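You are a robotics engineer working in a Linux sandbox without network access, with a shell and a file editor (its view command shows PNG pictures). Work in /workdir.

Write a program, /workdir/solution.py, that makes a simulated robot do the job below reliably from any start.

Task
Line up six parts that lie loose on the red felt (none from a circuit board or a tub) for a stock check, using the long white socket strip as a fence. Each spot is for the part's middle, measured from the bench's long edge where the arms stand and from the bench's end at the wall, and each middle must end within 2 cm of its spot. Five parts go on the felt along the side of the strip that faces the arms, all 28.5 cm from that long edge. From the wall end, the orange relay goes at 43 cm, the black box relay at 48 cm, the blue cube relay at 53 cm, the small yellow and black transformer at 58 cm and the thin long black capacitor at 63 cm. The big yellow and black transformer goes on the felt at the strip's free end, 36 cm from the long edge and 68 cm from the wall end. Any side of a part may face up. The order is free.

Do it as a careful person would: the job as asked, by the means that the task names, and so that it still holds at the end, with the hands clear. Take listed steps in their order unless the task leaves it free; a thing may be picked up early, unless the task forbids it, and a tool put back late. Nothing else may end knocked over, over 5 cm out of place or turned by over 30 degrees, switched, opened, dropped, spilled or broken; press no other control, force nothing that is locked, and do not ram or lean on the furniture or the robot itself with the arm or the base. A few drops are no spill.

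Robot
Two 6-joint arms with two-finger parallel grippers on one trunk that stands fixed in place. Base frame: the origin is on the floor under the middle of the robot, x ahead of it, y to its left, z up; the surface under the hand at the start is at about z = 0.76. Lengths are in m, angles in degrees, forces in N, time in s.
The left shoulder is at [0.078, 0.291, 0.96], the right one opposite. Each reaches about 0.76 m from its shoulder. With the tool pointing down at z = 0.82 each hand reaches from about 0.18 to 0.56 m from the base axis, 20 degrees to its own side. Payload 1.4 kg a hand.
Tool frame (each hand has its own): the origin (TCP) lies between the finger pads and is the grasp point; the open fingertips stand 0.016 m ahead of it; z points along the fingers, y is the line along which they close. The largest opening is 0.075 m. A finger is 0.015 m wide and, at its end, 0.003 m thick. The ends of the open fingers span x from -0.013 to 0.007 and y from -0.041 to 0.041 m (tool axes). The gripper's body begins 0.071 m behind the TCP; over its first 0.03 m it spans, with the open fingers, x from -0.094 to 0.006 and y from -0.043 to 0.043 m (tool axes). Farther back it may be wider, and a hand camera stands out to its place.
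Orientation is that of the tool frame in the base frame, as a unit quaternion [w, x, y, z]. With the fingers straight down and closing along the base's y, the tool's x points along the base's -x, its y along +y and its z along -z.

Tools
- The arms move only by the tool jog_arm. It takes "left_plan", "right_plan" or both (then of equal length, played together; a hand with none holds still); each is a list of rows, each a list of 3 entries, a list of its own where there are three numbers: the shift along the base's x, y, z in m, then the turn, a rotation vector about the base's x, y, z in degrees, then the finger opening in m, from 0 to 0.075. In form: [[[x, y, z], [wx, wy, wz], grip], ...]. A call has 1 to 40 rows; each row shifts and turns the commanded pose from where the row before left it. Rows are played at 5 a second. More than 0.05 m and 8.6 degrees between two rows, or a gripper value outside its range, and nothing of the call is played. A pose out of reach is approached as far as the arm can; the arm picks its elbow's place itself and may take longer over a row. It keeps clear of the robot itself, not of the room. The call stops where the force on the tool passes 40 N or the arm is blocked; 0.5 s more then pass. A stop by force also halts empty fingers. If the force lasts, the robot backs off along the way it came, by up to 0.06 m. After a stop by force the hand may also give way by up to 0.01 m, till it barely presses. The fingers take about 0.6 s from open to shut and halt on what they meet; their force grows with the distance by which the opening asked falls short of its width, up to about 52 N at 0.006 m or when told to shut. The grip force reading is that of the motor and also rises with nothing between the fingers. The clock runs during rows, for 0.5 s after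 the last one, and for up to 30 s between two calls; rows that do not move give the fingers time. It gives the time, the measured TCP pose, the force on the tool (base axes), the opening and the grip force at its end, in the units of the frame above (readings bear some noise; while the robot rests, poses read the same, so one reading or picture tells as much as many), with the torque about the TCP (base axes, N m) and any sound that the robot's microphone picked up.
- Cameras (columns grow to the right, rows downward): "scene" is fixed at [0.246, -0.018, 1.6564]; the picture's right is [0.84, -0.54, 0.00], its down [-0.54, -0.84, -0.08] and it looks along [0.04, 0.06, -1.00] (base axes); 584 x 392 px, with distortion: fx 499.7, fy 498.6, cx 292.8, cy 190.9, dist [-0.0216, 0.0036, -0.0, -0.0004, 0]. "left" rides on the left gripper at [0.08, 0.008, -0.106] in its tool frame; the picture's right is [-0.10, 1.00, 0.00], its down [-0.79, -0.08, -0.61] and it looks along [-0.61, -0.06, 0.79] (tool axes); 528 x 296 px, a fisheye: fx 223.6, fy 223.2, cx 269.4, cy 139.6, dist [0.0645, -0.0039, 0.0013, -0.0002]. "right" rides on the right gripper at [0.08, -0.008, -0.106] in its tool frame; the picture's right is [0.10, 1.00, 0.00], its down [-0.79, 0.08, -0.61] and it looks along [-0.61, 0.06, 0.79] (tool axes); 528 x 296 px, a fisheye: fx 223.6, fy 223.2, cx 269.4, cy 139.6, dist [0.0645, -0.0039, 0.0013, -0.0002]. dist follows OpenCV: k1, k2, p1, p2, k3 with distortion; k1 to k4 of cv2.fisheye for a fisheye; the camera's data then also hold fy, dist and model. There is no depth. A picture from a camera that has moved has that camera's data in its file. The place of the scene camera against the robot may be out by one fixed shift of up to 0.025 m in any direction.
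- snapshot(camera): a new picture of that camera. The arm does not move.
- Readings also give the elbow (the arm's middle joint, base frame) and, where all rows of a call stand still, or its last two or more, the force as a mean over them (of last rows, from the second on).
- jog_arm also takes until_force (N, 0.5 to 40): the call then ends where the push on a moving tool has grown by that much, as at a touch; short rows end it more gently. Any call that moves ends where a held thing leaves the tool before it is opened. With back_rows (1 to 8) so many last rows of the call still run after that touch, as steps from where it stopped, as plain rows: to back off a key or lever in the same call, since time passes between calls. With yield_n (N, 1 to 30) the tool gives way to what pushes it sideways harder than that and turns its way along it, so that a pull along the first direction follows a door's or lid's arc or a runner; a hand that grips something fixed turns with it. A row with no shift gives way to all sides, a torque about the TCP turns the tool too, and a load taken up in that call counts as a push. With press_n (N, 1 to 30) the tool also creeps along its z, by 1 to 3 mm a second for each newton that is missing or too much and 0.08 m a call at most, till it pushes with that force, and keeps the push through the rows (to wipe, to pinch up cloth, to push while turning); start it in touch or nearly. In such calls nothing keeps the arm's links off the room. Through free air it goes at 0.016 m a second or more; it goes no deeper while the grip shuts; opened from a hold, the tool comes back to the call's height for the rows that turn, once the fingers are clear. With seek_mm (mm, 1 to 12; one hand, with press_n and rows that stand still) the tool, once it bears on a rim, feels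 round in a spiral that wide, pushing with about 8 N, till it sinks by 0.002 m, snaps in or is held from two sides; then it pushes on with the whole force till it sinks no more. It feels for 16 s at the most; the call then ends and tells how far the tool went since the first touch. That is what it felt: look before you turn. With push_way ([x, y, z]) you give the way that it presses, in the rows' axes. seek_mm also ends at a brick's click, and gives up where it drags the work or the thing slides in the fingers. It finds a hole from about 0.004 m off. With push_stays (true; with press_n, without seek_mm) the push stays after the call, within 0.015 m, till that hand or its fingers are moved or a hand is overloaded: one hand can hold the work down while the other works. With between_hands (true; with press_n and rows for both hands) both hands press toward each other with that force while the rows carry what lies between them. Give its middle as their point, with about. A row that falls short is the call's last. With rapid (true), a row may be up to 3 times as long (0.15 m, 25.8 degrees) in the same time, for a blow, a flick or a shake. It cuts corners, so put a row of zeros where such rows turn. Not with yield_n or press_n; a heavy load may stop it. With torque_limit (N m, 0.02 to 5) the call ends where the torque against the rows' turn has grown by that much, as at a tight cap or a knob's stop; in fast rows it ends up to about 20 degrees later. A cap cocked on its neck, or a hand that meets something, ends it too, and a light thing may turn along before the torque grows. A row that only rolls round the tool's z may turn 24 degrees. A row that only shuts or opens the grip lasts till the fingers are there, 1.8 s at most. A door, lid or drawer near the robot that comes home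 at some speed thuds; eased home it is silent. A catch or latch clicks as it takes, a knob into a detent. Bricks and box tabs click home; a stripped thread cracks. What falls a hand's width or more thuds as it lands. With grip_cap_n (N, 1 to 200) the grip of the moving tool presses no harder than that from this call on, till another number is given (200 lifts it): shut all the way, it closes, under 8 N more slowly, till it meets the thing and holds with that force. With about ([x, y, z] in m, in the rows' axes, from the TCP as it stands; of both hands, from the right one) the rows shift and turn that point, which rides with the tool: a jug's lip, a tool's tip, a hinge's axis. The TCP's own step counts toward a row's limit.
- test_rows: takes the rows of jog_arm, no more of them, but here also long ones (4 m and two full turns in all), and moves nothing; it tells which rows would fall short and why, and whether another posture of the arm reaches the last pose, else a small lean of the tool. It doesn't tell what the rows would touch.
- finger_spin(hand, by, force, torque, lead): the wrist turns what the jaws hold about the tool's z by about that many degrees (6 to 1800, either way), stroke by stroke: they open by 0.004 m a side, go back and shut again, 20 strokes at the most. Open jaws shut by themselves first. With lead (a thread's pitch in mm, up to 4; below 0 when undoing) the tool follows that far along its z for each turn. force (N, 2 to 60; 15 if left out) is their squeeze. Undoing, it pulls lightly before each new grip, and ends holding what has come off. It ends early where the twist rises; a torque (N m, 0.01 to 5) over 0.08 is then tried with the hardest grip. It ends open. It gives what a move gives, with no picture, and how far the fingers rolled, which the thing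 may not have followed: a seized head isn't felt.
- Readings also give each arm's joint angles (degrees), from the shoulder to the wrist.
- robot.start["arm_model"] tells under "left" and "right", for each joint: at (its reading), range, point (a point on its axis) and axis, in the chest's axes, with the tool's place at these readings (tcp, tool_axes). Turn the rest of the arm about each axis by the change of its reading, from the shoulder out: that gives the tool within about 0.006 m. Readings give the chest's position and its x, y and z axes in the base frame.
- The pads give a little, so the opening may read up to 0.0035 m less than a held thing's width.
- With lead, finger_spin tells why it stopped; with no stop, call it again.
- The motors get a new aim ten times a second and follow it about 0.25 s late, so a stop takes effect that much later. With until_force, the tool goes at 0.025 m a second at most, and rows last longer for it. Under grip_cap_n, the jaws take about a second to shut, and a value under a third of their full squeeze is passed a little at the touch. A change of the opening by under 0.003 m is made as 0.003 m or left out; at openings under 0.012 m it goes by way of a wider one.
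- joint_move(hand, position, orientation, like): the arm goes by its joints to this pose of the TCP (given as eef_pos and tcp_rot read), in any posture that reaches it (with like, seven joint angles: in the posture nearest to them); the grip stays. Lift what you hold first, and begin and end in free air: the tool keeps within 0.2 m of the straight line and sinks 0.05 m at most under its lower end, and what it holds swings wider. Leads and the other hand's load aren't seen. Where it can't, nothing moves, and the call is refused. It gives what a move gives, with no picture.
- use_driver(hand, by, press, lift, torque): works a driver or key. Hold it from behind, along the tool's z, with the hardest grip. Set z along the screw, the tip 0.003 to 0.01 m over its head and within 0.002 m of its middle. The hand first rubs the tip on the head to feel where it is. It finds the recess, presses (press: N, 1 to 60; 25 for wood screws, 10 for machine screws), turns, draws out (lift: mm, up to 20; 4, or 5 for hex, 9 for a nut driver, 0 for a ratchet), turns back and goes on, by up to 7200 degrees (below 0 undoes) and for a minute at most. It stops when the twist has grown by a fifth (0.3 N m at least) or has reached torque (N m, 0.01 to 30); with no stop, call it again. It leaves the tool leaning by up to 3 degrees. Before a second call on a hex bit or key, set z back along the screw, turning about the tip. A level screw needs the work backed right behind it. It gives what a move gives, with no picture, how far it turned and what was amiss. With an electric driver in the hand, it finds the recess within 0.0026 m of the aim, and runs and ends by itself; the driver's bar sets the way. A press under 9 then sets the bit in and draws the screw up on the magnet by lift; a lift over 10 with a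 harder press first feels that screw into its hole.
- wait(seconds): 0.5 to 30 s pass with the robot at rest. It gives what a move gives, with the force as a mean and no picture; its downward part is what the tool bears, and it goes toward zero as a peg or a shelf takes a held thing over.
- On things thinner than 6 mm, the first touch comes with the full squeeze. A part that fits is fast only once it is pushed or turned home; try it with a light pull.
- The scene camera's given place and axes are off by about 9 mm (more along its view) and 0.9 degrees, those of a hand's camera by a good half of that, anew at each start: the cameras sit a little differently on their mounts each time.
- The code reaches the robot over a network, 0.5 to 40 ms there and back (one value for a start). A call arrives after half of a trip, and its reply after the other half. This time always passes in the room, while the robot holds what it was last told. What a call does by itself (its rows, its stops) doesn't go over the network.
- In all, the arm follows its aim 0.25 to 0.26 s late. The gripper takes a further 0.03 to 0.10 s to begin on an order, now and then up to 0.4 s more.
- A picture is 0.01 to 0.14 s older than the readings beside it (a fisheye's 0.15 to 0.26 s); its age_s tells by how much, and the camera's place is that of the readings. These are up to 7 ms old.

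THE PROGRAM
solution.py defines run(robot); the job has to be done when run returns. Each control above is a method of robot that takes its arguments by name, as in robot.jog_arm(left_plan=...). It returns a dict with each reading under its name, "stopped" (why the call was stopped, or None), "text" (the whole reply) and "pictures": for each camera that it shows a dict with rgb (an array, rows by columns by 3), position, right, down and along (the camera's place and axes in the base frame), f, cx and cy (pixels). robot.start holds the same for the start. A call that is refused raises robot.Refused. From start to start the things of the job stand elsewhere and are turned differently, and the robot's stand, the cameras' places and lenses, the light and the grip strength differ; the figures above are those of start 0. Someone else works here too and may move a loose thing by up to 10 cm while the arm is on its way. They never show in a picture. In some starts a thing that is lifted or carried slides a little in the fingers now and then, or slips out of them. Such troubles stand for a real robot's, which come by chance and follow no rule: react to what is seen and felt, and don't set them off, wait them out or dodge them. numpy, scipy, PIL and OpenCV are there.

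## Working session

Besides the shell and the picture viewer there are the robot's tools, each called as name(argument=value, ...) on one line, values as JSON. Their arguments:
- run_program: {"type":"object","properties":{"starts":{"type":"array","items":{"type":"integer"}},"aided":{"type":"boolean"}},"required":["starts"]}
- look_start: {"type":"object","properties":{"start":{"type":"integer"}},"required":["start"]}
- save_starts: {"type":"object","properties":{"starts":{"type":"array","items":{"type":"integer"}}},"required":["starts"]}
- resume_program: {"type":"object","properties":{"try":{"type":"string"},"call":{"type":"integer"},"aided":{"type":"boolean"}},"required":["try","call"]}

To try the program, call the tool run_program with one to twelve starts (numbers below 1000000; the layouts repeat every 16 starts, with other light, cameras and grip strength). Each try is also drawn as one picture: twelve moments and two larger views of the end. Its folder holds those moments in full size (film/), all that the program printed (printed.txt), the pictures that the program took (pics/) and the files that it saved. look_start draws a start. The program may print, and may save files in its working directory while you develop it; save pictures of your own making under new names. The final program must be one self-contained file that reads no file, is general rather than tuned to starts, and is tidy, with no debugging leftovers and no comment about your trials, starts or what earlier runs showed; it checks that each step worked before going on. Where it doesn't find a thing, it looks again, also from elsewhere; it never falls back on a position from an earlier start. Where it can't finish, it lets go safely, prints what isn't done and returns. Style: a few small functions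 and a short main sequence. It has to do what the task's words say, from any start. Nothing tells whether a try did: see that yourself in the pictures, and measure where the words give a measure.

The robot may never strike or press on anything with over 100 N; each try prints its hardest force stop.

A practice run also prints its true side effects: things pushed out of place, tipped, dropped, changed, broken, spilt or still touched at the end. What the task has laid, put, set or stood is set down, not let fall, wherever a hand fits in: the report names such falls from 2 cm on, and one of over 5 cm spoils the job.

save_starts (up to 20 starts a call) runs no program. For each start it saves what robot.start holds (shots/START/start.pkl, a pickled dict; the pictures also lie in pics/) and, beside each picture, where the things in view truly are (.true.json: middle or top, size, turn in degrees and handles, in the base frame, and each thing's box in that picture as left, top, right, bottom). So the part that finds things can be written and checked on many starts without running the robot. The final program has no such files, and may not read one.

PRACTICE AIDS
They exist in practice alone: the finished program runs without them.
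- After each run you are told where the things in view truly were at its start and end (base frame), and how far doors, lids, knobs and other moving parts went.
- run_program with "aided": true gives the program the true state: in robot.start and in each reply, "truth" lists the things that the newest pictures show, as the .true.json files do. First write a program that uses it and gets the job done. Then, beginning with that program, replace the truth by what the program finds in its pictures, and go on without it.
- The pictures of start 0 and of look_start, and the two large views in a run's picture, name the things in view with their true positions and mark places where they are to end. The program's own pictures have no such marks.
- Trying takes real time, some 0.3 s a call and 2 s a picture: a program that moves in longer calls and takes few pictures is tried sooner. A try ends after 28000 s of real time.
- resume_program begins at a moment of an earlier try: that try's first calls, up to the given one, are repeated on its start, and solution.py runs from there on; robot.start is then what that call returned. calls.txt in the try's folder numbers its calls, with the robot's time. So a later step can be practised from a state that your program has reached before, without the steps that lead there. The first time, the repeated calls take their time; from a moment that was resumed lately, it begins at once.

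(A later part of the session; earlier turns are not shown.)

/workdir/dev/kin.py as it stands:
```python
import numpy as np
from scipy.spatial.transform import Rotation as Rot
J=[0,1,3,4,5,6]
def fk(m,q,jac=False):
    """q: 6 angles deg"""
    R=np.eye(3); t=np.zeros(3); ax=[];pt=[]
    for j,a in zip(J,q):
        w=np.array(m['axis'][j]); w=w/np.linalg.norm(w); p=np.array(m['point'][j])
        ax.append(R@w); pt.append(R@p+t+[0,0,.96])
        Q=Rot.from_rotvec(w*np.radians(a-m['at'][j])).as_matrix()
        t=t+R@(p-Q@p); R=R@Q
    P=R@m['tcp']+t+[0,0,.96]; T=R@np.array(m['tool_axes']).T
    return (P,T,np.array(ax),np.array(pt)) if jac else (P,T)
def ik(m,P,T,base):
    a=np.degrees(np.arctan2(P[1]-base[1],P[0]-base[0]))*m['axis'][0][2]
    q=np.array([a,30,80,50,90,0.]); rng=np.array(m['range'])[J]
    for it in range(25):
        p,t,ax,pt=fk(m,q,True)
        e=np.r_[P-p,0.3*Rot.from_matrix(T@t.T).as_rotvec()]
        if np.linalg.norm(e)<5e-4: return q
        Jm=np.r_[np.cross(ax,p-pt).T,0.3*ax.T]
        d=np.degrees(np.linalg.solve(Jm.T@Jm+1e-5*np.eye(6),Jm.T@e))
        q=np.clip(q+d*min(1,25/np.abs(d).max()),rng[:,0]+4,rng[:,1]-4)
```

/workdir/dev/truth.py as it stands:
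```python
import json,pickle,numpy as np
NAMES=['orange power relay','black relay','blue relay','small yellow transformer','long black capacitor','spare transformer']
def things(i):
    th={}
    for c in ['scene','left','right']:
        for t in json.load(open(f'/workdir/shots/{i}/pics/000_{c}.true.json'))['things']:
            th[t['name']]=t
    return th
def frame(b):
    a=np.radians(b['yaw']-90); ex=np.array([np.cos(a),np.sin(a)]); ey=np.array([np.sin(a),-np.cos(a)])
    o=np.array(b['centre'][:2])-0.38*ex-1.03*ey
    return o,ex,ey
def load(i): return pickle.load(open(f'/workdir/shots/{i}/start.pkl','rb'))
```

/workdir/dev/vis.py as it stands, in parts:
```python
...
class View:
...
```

View /workdir/start0/pics/000_scene.png

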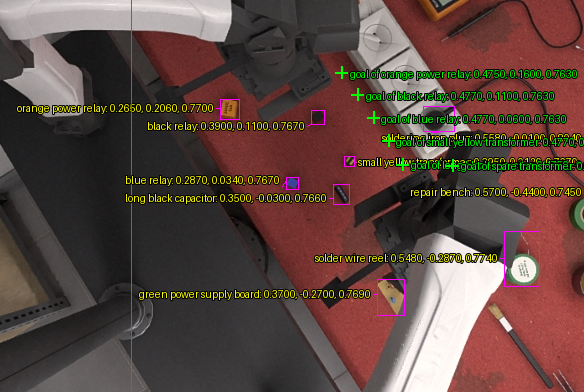

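```bash
cd /workdir/dev; cat > t8.py <<'E'
from truth import *
import cv2,pickle
for i in range(16):
    th=things(i)
    b=th.get('repair bench')
    if b is None: print(i,'no bench'); continue
    o,ex,ey=frame(b)
    s=f'{i:2d} o({o[0]:.2f},{o[1]:.2f}) a{b["yaw"]-90:4.0f} '
    for n in NAMES:
        if n in th:
            c=np.array(th[n]['centre'][:2]); s+=f' {n[:3]}({(c-o)@ex*100:4.1f},{(c-o)@ey*100:4.1f}|{c[0]:.2f},{c[1]:5.2f})'
        else: s+=f' {n[:3]}(?)'
    print(s)
th=things(0); o,ex,ey=frame(th['repair bench'])
for n,t in th.items():
    c=np.array(t['centre'][:2]); print(n,((c-o)@ex).round(3),((c-o)@ey).round(3),t['centre'][2],t.get('size'),t.get('yaw'))
LOG=pickle.load(open('../runs/003_start0/log.pkl','rb'))
ims=[e['snap']['pictures'][e['cam']]['rgb'][...,::-1] for e in LOG if e['cam']!='scene']
print(len(ims))
sel=ims[::4][:9]
cv2.imwrite('t.png',np.vstack([np.hstack(sel[k:k+3]) for k in (0,3,6)]))
E
python t8.py
```

```text
 0 o(0.19,0.59) a   0  ora( 7.5,38.4|0.27, 0.21) bla(20.0,48.0|0.39, 0.11) blu( 9.7,55.6|0.29, 0.03) sma(20.5,57.8|0.40, 0.01) lon(16.0,62.0|0.35,-0.03) spa(19.1,72.8|0.38,-0.14)
 1 o(0.24,0.64) a   0  ora( 8.9,38.0|0.33, 0.26) bla(20.0,48.0|0.44, 0.16) blu( 2.6,51.6|0.27, 0.12) sma(18.0,56.2|0.42, 0.08) lon(16.0,62.0|0.40, 0.02) spa(20.5,71.8|0.45,-0.08)
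 2 o(0.24,0.59) a   0  ora(11.9,38.7|0.36, 0.20) bla(20.0,48.0|0.44, 0.11) blu(13.4,57.7|0.37, 0.01) sma(25.3,58.4|0.49, 0.01) lon(16.0,62.0|0.40,-0.03) spa(23.1,74.6|0.47,-0.16)
 3 o(0.19,0.59) a   0  ora(13.0,48.4|0.32, 0.11) bla(20.0,48.0|0.39, 0.11) blu( 5.5,57.2|0.24, 0.02) sma(23.9,51.1|0.43, 0.08) lon(16.0,62.0|0.35,-0.03) spa(20.4,70.7|0.39,-0.12)
 4 o(0.24,0.64) a   0  ora( 8.4,51.3|0.32, 0.13) bla(20.0,48.0|0.44, 0.16) blu( 8.4,59.4|0.32, 0.05) sma(18.9,59.7|0.43, 0.04) lon(16.0,62.0|0.40, 0.02) spa(32.7,69.3|0.57,-0.05)
 5 o(0.19,0.59) a   0  ora(15.1,47.8|0.34, 0.11) bla(20.0,48.0|0.39, 0.11) blu( 6.5,60.4|0.26,-0.01) sma(22.4,56.2|0.41, 0.03) lon(16.0,62.0|0.35,-0.03) spa(35.3,70.6|0.54,-0.12)
 6 o(0.24,0.59) a   0  ora( 6.0,41.4|0.30, 0.18) bla(20.0,48.0|0.44, 0.11) blu( 8.9,52.8|0.33, 0.06) sma(20.9,57.5|0.45, 0.01) lon(16.0,62.0|0.40,-0.03) spa(20.4,66.7|0.44,-0.08)
 7 o(0.76,0.28) a -45  ora(12.4,39.4|0.57,-0.08) bla(20.0,48.0|0.57,-0.20) blu( 5.3,50.0|0.45,-0.11) sma(23.5,50.9|0.57,-0.24) lon(16.0,62.1|0.44,-0.27) spa(17.5,67.9|0.41,-0.32)
 8 o(-0.21,0.55) a  45  ora( 4.7,54.0|0.20, 0.20) bla(20.0,48.0|0.27, 0.35) blu( 9.4,58.3|0.27, 0.21) sma(19.8,59.7|0.35, 0.27) lon(15.9,62.0|0.34, 0.23) spa(29.4,70.0|0.49, 0.26)
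 9 o(0.24,0.69) a   0  ora( 1.6,43.2|0.26, 0.26) bla(20.0,48.0|0.44, 0.21) blu(16.2,50.7|0.40, 0.18) sma(21.0,51.4|0.45, 0.18) lon(16.0,62.0|0.40, 0.07) spa(19.3,68.8|0.43, 0.00)
10 o(0.19,0.64) a   0  ora( 7.9,44.0|0.27, 0.20) bla(20.0,48.0|0.39, 0.16) blu( 5.9,59.0|0.25, 0.05) sma(18.4,51.3|0.37, 0.13) lon(16.0,62.0|0.35, 0.02) spa(26.4,67.7|0.45,-0.04)
11 o(0.19,0.59) a   0  ora( 7.3,34.8|0.26, 0.24) bla(20.0,48.0|0.39, 0.11) blu( 9.6,51.0|0.29, 0.08) sma(23.6,50.9|0.43, 0.08) lon(16.0,62.0|0.35,-0.03) spa(20.9,66.9|0.40,-0.08)
12 o(0.19,0.59) a   0  ora(13.1,49.2|0.32, 0.10) bla(20.0,48.0|0.39, 0.11) blu( 5.7,56.2|0.25, 0.03) sma(21.1,57.0|0.40, 0.02) lon(16.0,62.0|0.35,-0.03) spa(30.0,69.6|0.49,-0.11)
13 o(0.59,0.39) a -45  ora( 8.2,38.3|0.37, 0.06) bla(20.0,48.0|0.39,-0.09) blu(15.2,53.2|0.32,-0.10) sma(23.0,58.0|0.34,-0.18) lon(16.1,62.0|0.26,-0.16) spa(21.4,66.3|0.27,-0.23)
14 o(0.14,0.64) a   0  ora(12.3,48.1|0.26, 0.16) bla(20.0,48.0|0.34, 0.16) blu( 7.9,56.1|0.22, 0.08) sma(21.0,54.9|0.35, 0.09) lon(16.0,62.0|0.30, 0.02) spa(18.1,70.8|0.32,-0.07)
15 o(0.14,0.64) a   0  ora( 9.4,40.4|0.23, 0.24) bla(20.0,48.0|0.34, 0.16) blu( 4.5,50.9|0.18, 0.13) sma(18.0,54.4|0.32, 0.10) lon(16.0,62.0|0.30, 0.02) spa(21.6,75.0|0.36,-0.11)
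orange power relay 0.075 0.384 0.77 [0.029, 0.029, 0.02] 48.0
repair bench 0.38 1.03 0.745 [2.06, 0.76, 0.03] 90.0
blue relay 0.097 0.556 0.767 [0.016, 0.015, 0.015] 121.0
small yellow transformer 0.205 0.578 0.767 [0.016, 0.013, 0.014] -160.0
black relay 0.2 0.48 0.767 [0.015, 0.019, 0.014] 90.0
long black capacitor 0.16 0.62 0.766 [0.013, 0.013, 0.034] -180.0
spare transformer 0.191 0.728 0.775 [0.036, 0.032, 0.03] -118.0
yellow box capacitor 0.158 0.82 0.77 [0.007, 0.016, 0.012] 90.0
blue disc varistor 0.133 0.824 0.77 [0.011, 0.004, 0.012] 90.0
blue box capacitor 0.197 0.808 0.77 [0.007, 0.017, 0.013] 90.0
brown can capacitor 0.14 0.852 0.77 [0.012, 0.012, 0.014] 90.0
yellow taped choke 0.164 0.85 0.77 [0.014, 0.012, 0.013] 90.0
green power supply board 0.18 0.86 0.769 [0.146, 0.11, 0.018] 90.0
soldering iron plug 0.368 0.6 0.804 [0.036, 0.052, 0.042] 90.0
bench mains switch 0.36 0.339 0.797 None None
solder wire reel 0.358 0.877 0.774 [0.103, 0.054, 0.028] 70.0
28Traceback (most recent call last):
  File "/workdir/dev/t8.py", line 21, in <module>
    cv2.imwrite('t.png',np.vstack([np.hstack(sel[k:k+3]) for k in (0,3,6)]))
                        ~~~~~~~~~^^^^^^^^^^^^^^^^^^^^^^^^^^^^^^^^^^^^^^^^^^
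    return _nx.concatenate(arrs, 0, dtype=dtype, casting=casting)
           ~~~~~~~~~~~~~~~^^^^^^^^^^^^^^^^^^^^^^^^^^^^^^^^^^^^^^^
ValueError: all the input array dimensions except for the concatenation axis must match exactly, but along dimension 1, the array at index 0 has size 1584 and the array at index 2 has size 528
```

View /workdir/dev/t.png

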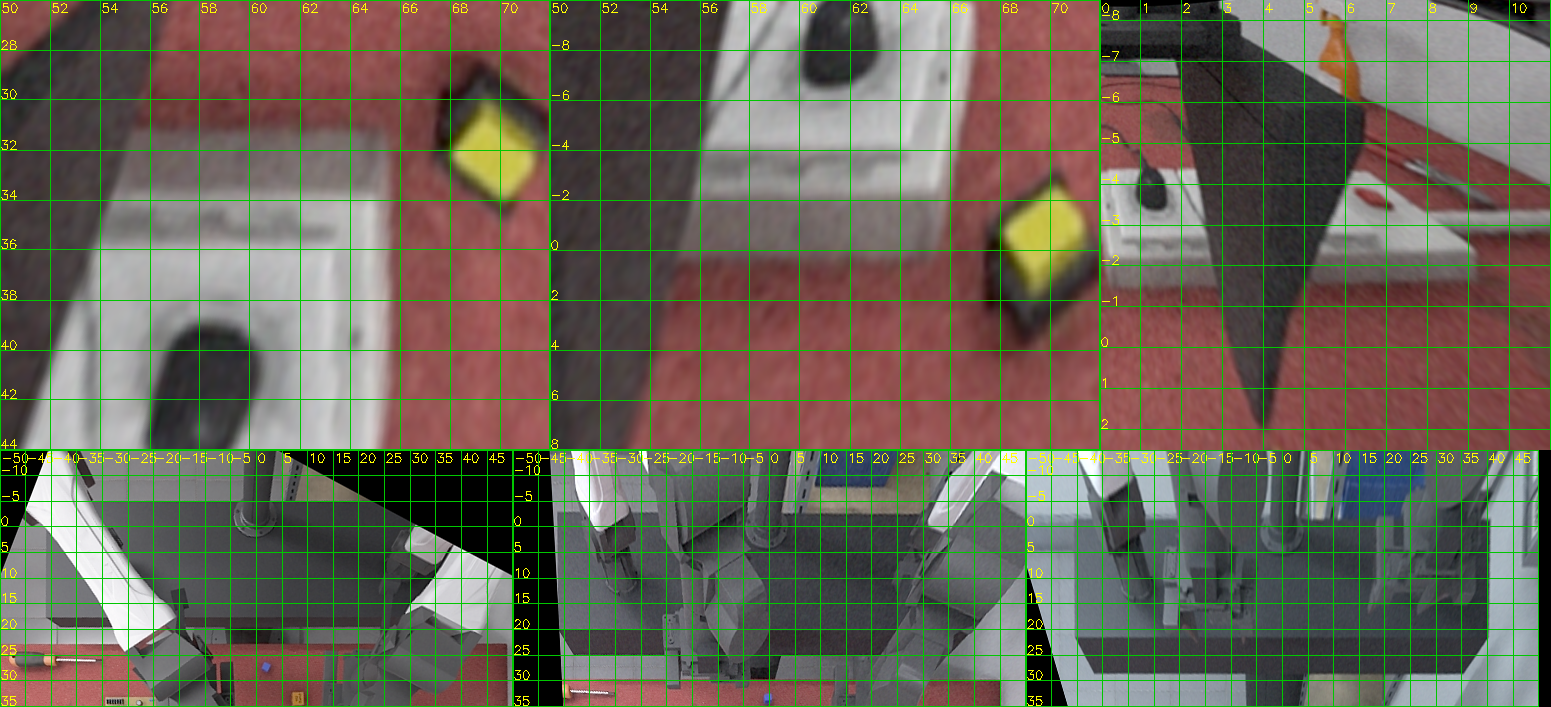

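```bash
cd /workdir/dev; cat > t8.py <<'E'
import cv2,pickle,numpy as np
LOG=pickle.load(open('../runs/005_start4/log.pkl','rb'))
E=[e for e in LOG if e['cam']!='scene']
print(len(E))
sel=E[::3][:12]
for e in sel: print(e['tag'],e['cam'],e['cp'].round(2))
sel=[e['snap']['pictures'][e['cam']]['rgb'][...,::-1] for e in sel]
cv2.imwrite('t.png',np.vstack([np.hstack(sel[k:k+3]) for k in (0,3,6,9)]))
E
python t8.py; cat e2.py; python -c "
import pickle;s=pickle.load(open('/workdir/shots/0/start.pkl','rb'));print(s['arm_model']['left']);print([k for k in s])"
```

```text
42
 left [0.37 0.23 0.95]
 left [0.31 0.21 1.03]
 left [0.44 0.16 0.97]
 left [0.4  0.24 0.97]
 left [0.34 0.07 0.92]
 left [0.45 0.19 0.87]
 left [0.38 0.07 0.84]
 left [0.4  0.04 0.84]
 right [ 0.29 -0.02  1.03]
 right [ 0.42 -0.06  0.97]
 right [0.33 0.07 0.92]
 right [ 0.38 -0.01  0.92]
def run(robot):
    th={t['name']:t for t in robot.start['truth']}
    b=th['repair bench']; a=np.radians(b['yaw']-90); ex=np.array([np.cos(a),np.sin(a),0]); ey=np.array([np.sin(a),-np.cos(a),0])
    o=np.array(b['centre'])-0.38*ex-1.03*ey; o[2]=0.76
    A={s:Arm(robot,s) for s in('left','right')}; M=robot.start['arm_model']
    base={'left':np.array([.06,.3]),'right':np.array([.06,-.3])}
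    rg=np.random.default_rng(1)
    def park(s):
        y=-35 if (s=='left' and a<-.3) else 0 if s=='left' else -20
        A[s].go([*A[s].cp[:2],0.97],tool_rot(y,0))
        A[s].go([*(base[s]+0.24*np.array([np.cos(np.radians(y)),np.sin(np.radians(y))])),0.98],tool_rot(y,0))
    for s in A: A[s].snap()
    park('left'); park('right'); A['left'].snap('scene')
    for s in A:
        n=0
        for k in range(600):
            T=o+rg.uniform(.1,.22)*ex+rg.uniform(.45,.65)*ey
            rad=np.degrees(np.arctan2(*(T[:2]-base[s])[::-1]))
            z=[1.03,.97,.92,.87,.84][n//4]; lean=rg.uniform(-10,15) if z>.9 else rg.uniform(10,40)
            R=tool_rot(rad+rg.uniform(-60,60),lean)
            d=R@[-.34,0,.94] if z>.9 else R@[-.38,0,.92]
            c=np.array([.08,0,-.106]); h=z+(R@c)[2]-.76
            P=T+d*h/d[2]-R@c
            if (P-o)@ey<.33 or (P-o)@ex>.27 or P[0]<.26 or ik(M[s],P,R,base[s]) is None: continue
            A[s].go(P,R,hold=1); A[s].snap(); n+=1
            if n==20: break
        park(s)
    save()
{'at': [27.0, 8.56, 0.0, 96.99, 74.29, 90.42, 26.97], 'range': [[-148.0, 173.0], [-88.0, 118.0], [0.0, 0.0], [2.0, 175.0], [-88.0, 88.0], [2.0, 178.0], [-118.0, 118.0]], 'point': [[0.06, 0.3, -0.0409], [0.0778, 0.2909, 0.0], [0.0778, 0.2909, 0.0], [0.1128, 0.2731, 0.2611], [0.3375, 0.1586, 0.2531], [0.3729, 0.1406, 0.1792], [0.3379, 0.1587, 0.1438]], 'axis': [[0.0, 0.0, -1.0], [0.454, 0.891, 0.0], [0.0, 0.0, 0.0], [0.454, 0.891, 0.0], [0.454, 0.891, 0.0], [0.891, -0.454, 0.0027], [-0.0057, -0.0053, 1.0]], 'slides': [False, False, False, False, False, False, False], 'tcp': [0.2946, 0.1594, 0.0126], 'tool_axes': [[-1.0, 0.0005, -0.0057], [0.0005, 1.0, 0.0053], [0.0057, 0.0053, -1.0]]}
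['stopped', 'text', 'time_s', 'left_eef_pos', 'left_tcp_rot', 'left_wrist_force', 'left_moment', 'left_opening', 'left_gripper_force', 'left_joint angles', 'left_elbow', 'right_eef_pos', 'right_tcp_rot', 'right_wrist_force', 'right_moment', 'right_opening', 'right_gripper_force', 'right_joint angles', 'right_elbow', 'chest position', 'chest axes', 'pictures', 'arm_model']
```

View /workdir/dev/t.png

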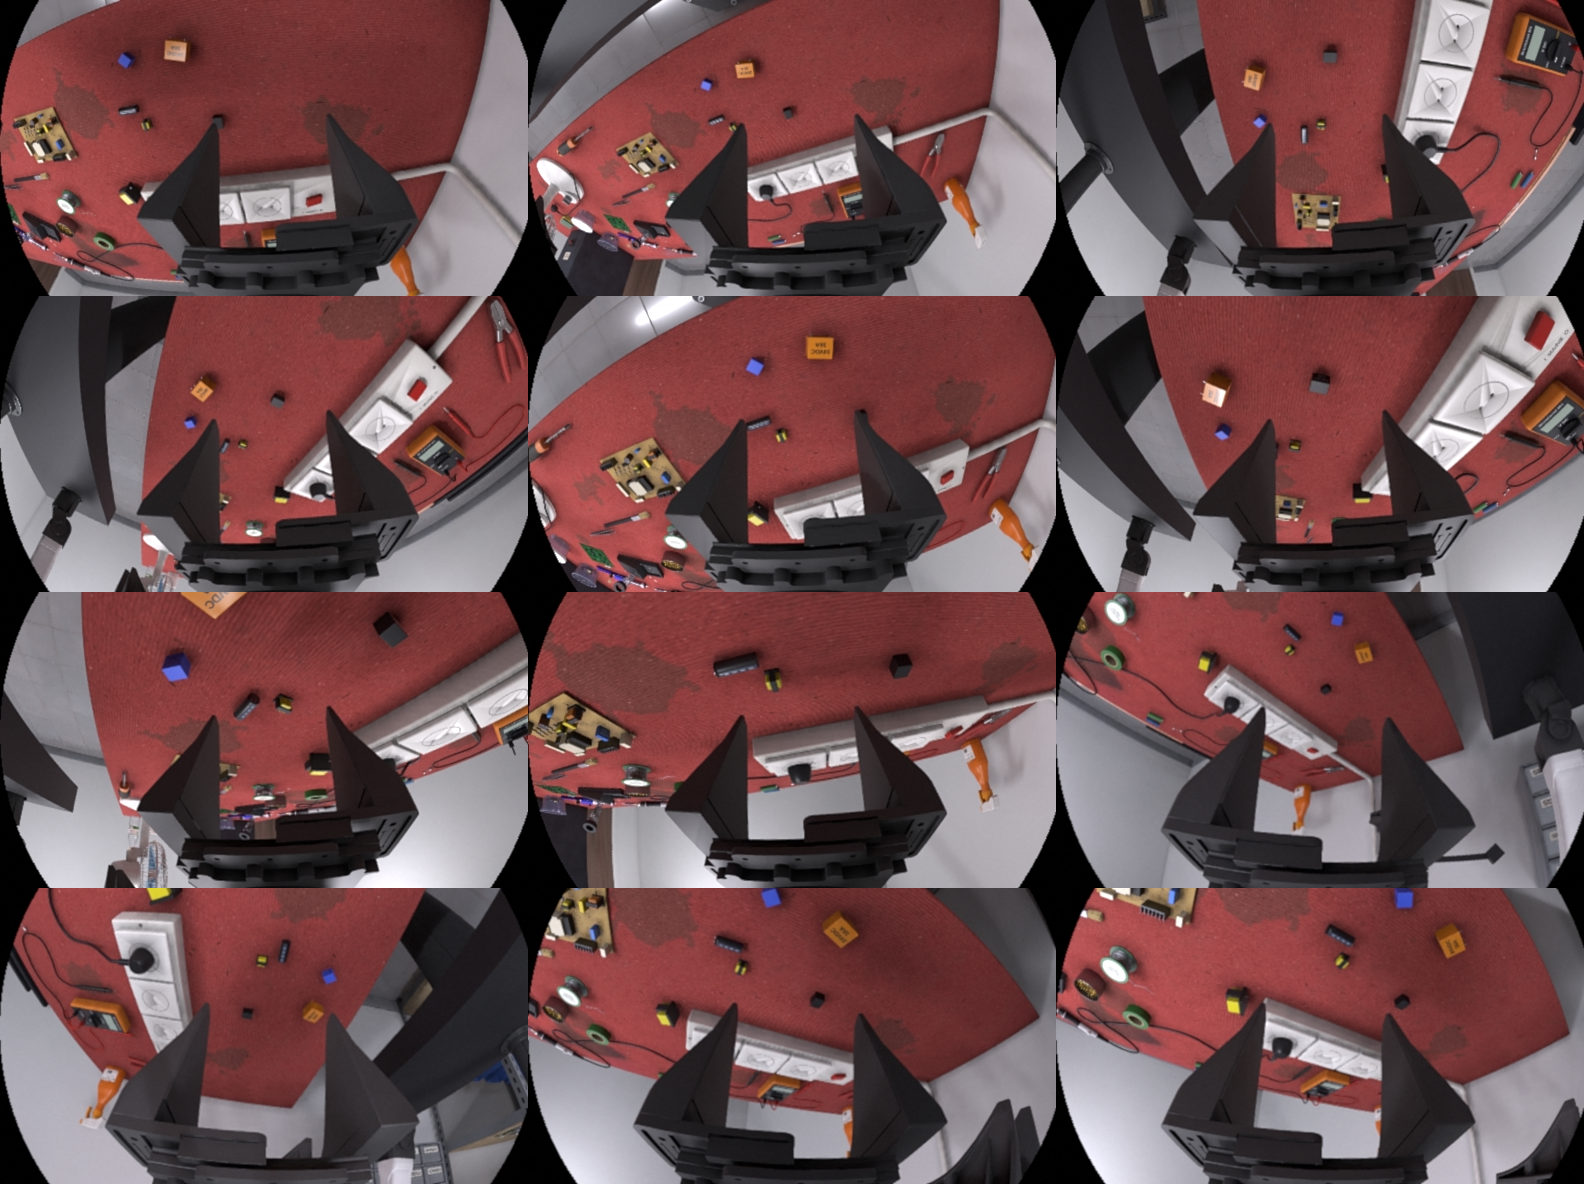

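```bash
cd /workdir/dev; cat > t9.py <<'E'
from gt import *
from truth import NAMES
import pickle
rows=[]
for run in ['003_start0','005_start4','005_start5','005_start12']:
    out,th,fr,m=pickle.load(open(f'obs_{run}.pkl','rb'))
    LOG=pickle.load(open(f'../runs/{run}/log.pkl','rb'))
    print(out[0].keys(),len(out),len(LOG))
    row=[];row2=[]
    for n in NAMES:
        c=[(o[3] if len(o)>3 else 0,o,e) for e in out if e['cam']!='scene' for o in e['obs'] if o[0]==n]
        c.sort(key=lambda x:x[0])
        for d,o,e in (c[0],c[min(3,len(c)-1)]):
            L=[l for l in LOG if l['cam']==e['cam'] and l['last']['time_s']==e['last']['time_s']][0]
            p=L['snap']['pictures'][e['cam']]; v=View(p); u=o[2]
            h=int(224*(0.022 if n not in(NAMES[0],NAMES[5]) else 0.035)/d)
            f=lambda im:cv2.resize(cv2.getRectSubPix(im,(2*h,2*h),tuple(map(float,u))),(130,130),interpolation=cv2.INTER_CUBIC)
            row.append(f(p['rgb'])[...,::-1])
            r,g,b=cv2.split(p['rgb'].astype('f4')); x=np.clip(f(((r-g)/v.level).astype('f4'))*200,0,255).astype('u1')
            row2.append(cv2.applyColorMap(x,cv2.COLORMAP_JET))
    rows+=[np.hstack(row),np.hstack(row2)]
cv2.imwrite('t.png',np.vstack(rows))
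E
python t9.py
```

```text
dict_keys(['cam', 'x', 'cov', 'last', 'R', 't', 'obs', 'lines', 'r', 'cp']) 29 29Traceback (most recent call last):
  File "/workdir/dev/t9.py", line 18, in <module>
    row.append(f(p['rgb'])[...,::-1])
               ~^^^^^^^^^^
  File "/workdir/dev/t9.py", line 17, in <lambda>
    f=lambda im:cv2.resize(cv2.getRectSubPix(im,(2*h,2*h),tuple(map(float,u))),(130,130),interpolation=cv2.INTER_CUBIC)
                                                                ~~~^^^^^^^^^
TypeError: 'numpy.float64' object is not iterable
```

View /workdir/dev/t.png

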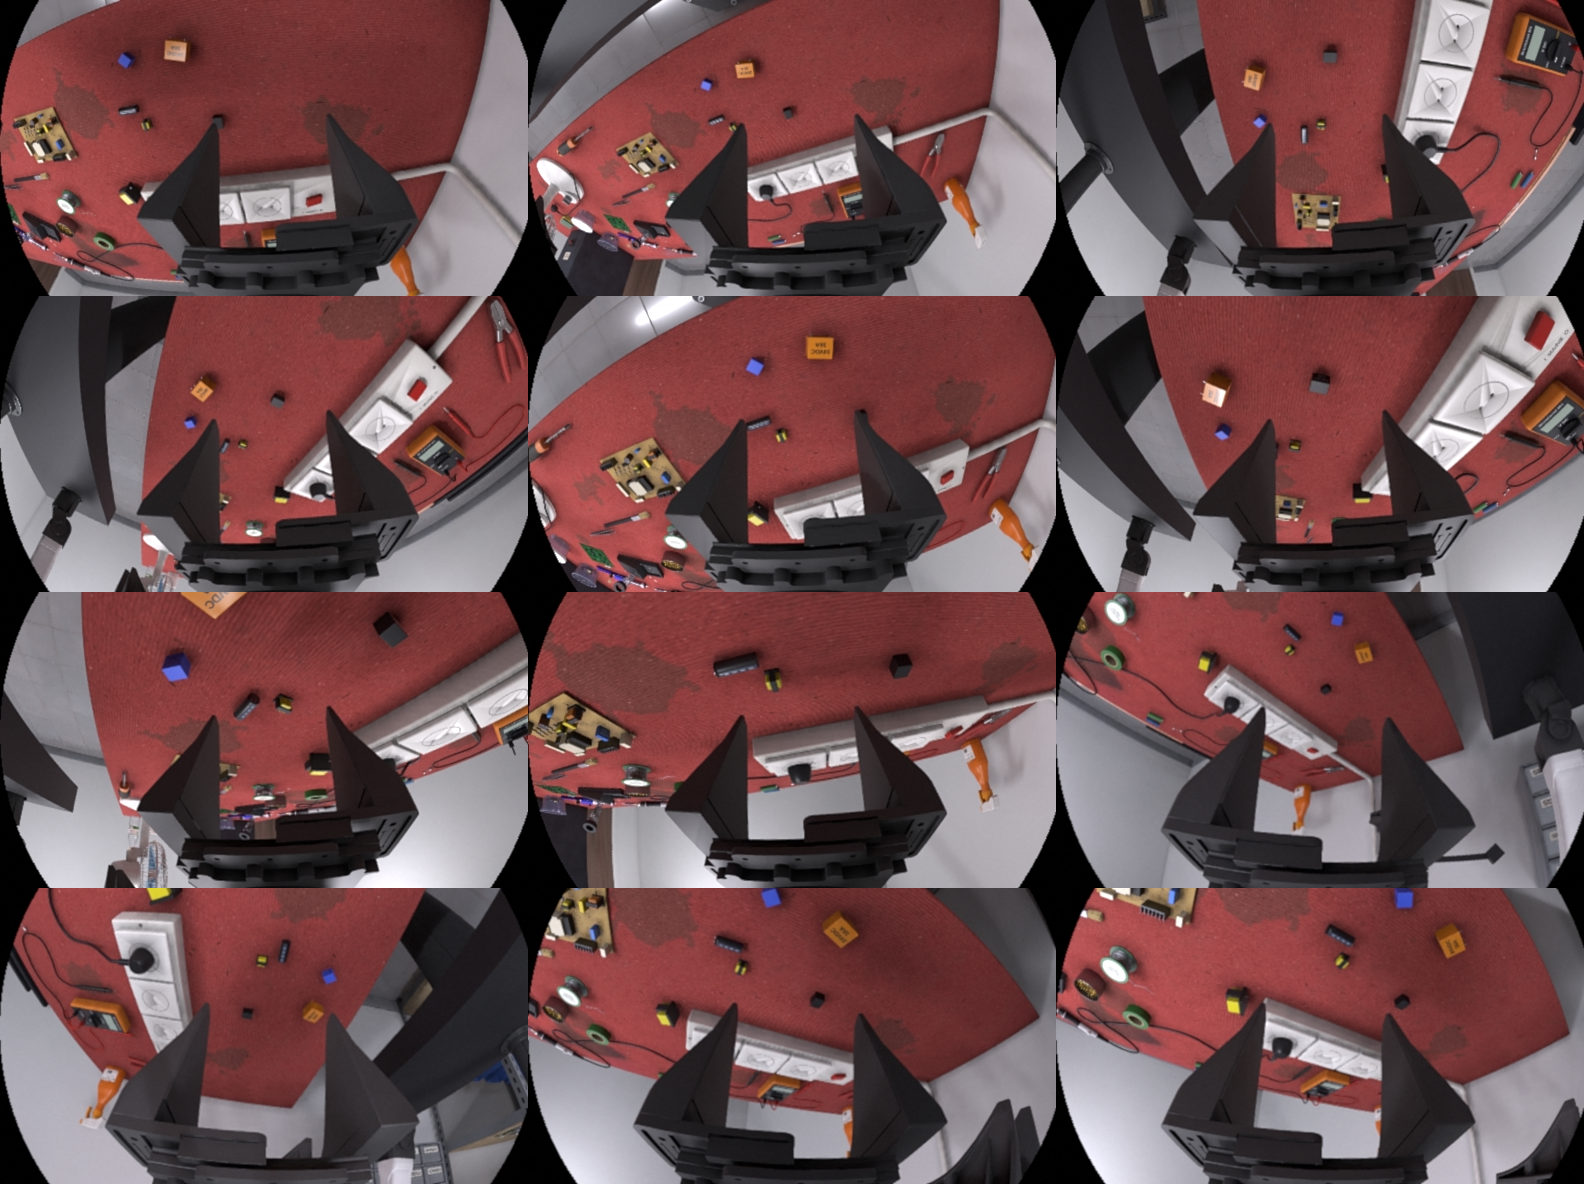

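```bash
cd /workdir/dev; cat t3.py | head -30; python - <<'E'
import pickle
out,th,fr,m=pickle.load(open('/workdir/dev/obs_003_start0.pkl','rb'))
print(out[3]['obs'][0])
E
sed -i 's/c=\[(o\[3\] if len(o)>3 else 0,o,e)/c=[(o[2],o,e)/; s/u=o\[2\]/u=o[1]/' t9.py; python t9.py 2>&1 | tail -5
```

```text
"""gather observations for kinematic model study"""
from gt import *
from kin import *
from truth import *
import sys
np.set_printoptions(precision=1,suppress=True,linewidth=190)
def observe(v,th,fr,reach):
    o,ex,ey=fr; obs=[]
    for n in SIZES:
        c=np.array(th[n]['centre']); u=v.pixels(c)
        if not(8<u[0]<v.level.shape[1]-8 and 8<u[1]<v.level.shape[0]-8): continue
        f=fit(v,n,c,reach=reach)
        if f and f['ring']<0.05 and f['inside']>0.45: obs.append((n,v.rays(v.pixels(f['c']))[0],f['c'][2],np.linalg.norm(c-v.t)))
    lines=[]
    if (v.t[:2]-o)@ex>0.005 and len(e:=felt_edge(v,o+0.03*ey,o+1.1*ey,ex,0.02))>3: lines.append((0,v.rays(e)))
    if len(e:=felt_edge(v,o+0.03*ex,o+0.6*ex,ey,0.03))>3: lines.append((1,v.rays(e)))
    return obs,lines
def gather(run):
    i=int(run.split('start')[1]); LOG=pickle.load(open(f'../runs/{run}/log.pkl','rb')); th=things(i%16); fr=frame(th['repair bench'])
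    out=[]
    for e in LOG:
        p=e['snap']['pictures'][e['cam']]
        v,x,cov,n,nl,r=true_pose(p,th,fr)
        obs,lines=observe(v,th,fr,0.008); v0=View(p)
        out.append(dict(cam=e['cam'],x=x,cov=cov,last=e['last'],R=v0.R,t=v0.t,obs=obs,lines=lines,r=r,cp=e['cp']))
    pickle.dump((out,th,fr,load(i%16)['arm_model']),open(f'obs_{run}.pkl','wb'))
if __name__=='__main__':
    for r in sys.argv[1:]: gather(r)
('black relay', array([ 0.02644053, -0.2459416 ,  0.96892395]), np.float64(0.767), np.float64(0.3169877063756238))
cv2.error: OpenCV(4.12.0) :-1: error: (-5:Bad argument) in function 'getRectSubPix'
> Overload resolution failed:
>  - Can't parse 'center'. Expected sequence length 2, got 3
>  - Can't parse 'center'. Expected sequence length 2, got 3
```

```bash
cd /workdir/dev; sed -i 's/c=\[(o\[2\],o,e)/c=[(o[3],o,e)/; s/u=o\[1\]/u=v.pixels(v.t+v.R@o[1])/' t9.py; python t9.py 2>&1 | tail -5
```

```text
dict_keys(['cam', 'x', 'cov', 'last', 'R', 't', 'obs', 'lines', 'r', 'cp']) 29 29
dict_keys(['cam', 'x', 'cov', 'last', 'R', 't', 'obs', 'lines', 'r', 'cp']) 43 43
dict_keys(['cam', 'x', 'cov', 'last', 'R', 't', 'obs', 'lines', 'r', 'cp']) 43 43
dict_keys(['cam', 'x', 'cov', 'last', 'R', 't', 'obs', 'lines', 'r', 'cp']) 43 43
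```

View /workdir/dev/t.png

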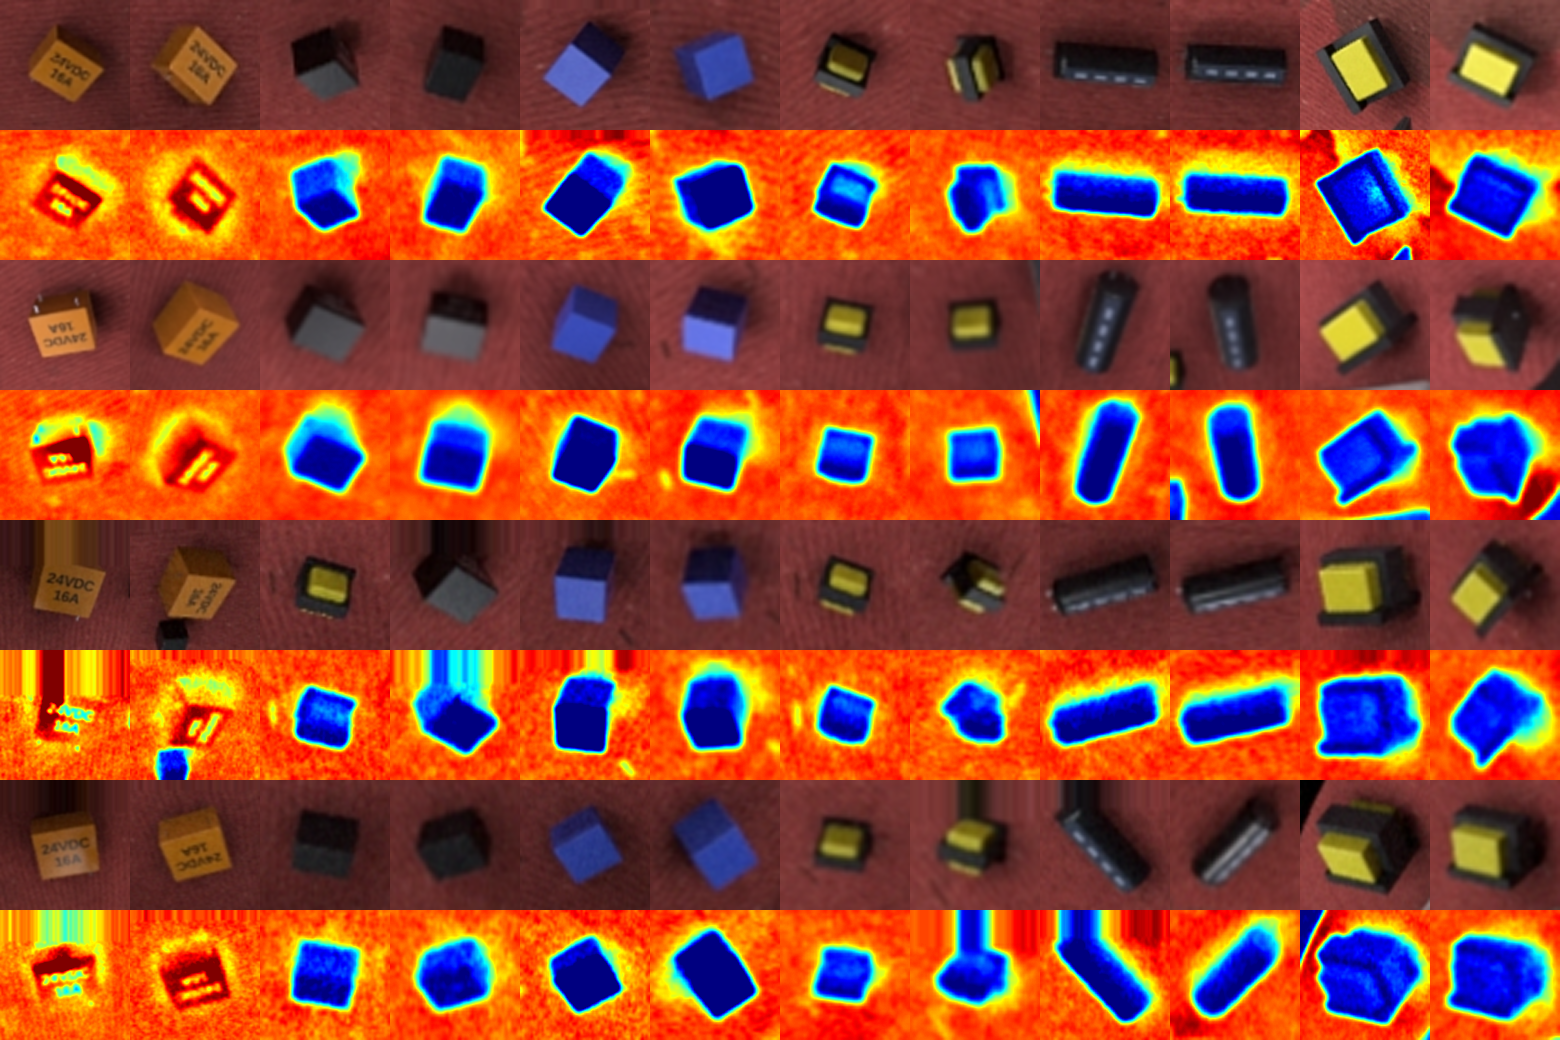

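```bash
cd /workdir/dev; python - <<'E'
from truth import *
P=np.array([[load(i)[s+'_eef_pos'] for s in('left','right')] for i in range(32)])
print(P.min(0),P.max(0))
s=load(0); print({k:v for k,v in s['pictures']['left'].items() if k!='rgb'}); print(s['arm_model']['right'])
print([ (load(i)['pictures']['left']['f'],load(i)['pictures']['left']['cx'],load(i)['pictures']['left']['cy']) for i in range(8)])
E
cat > tips.py <<'E'
from truth import *
from vis import *
import cv2
ims=[]
for s in('left','right'):
  for i in range(0,32,3):
    st=load(i); p=st['pictures'][s]
    ims.append(p['rgb'][80:240,90:450,::-1])
cv2.imwrite('t.png',np.vstack([np.hstack(ims[k:k+4]) for k in range(0,20,4)]))
E
python tips.py
```

```text
[[ 0.2463 -0.0107  0.9456]
 [ 0.2538 -0.3562  0.9461]] [[0.3874 0.3612 1.024 ]
 [0.3622 0.0177 1.0216]]
{'position': array([0.2142, 0.1678, 1.0783]), 'right': array([0.097 , 0.9953, 0.0047]), 'down': array([ 0.7831, -0.0793,  0.617 ]), 'along': array([ 0.6144, -0.0561, -0.787 ]), 'f': 223.6, 'cx': 269.4, 'cy': 139.6, 'fy': 223.2, 'dist': array([ 0.0645, -0.0039,  0.0013, -0.0002]), 'model': 'fisheye', 'age_s': 0.231}
{'at': [32.87, 18.8, 0.0, 81.01, 79.68, 89.46, 32.69], 'range': [[-148.0, 173.0], [-88.0, 118.0], [0.0, 0.0], [2.0, 175.0], [-88.0, 88.0], [2.0, 178.0], [-118.0, 118.0]], 'point': [[0.06, -0.3, -0.0409], [0.0768, -0.2891, 0.0], [0.0768, -0.2891, 0.0], [0.1483, -0.2429, 0.2499], [0.3596, -0.1064, 0.2673], [0.3934, -0.0846, 0.1936], [0.3603, -0.1056, 0.158]], 'axis': [[0.0, 0.0, 1.0], [-0.5427, 0.8399, 0.0], [0.0, 0.0, 0.0], [-0.5427, 0.8399, 0.0], [-0.5427, 0.8399, 0.0], [-0.8399, -0.5426, -0.0089], [0.0024, 0.0127, -0.9999]], 'slides': [False, False, False, False, False, False, False], 'tcp': [0.3166, -0.1041, 0.0269], 'tool_axes': [[-1.0, -0.0032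, -0.0024], [-0.0032, 0.9999, 0.0127], [0.0024, 0.0127, -0.9999]]}
[(223.6, 269.4, 139.6), (223.6, 269.4, 139.6), (223.6, 269.4, 139.6), (223.6, 269.4, 139.6), (223.6, 269.4, 139.6), (223.6, 269.4, 139.6), (223.6, 269.4, 139.6), (223.6, 269.4, 139.6)]
```

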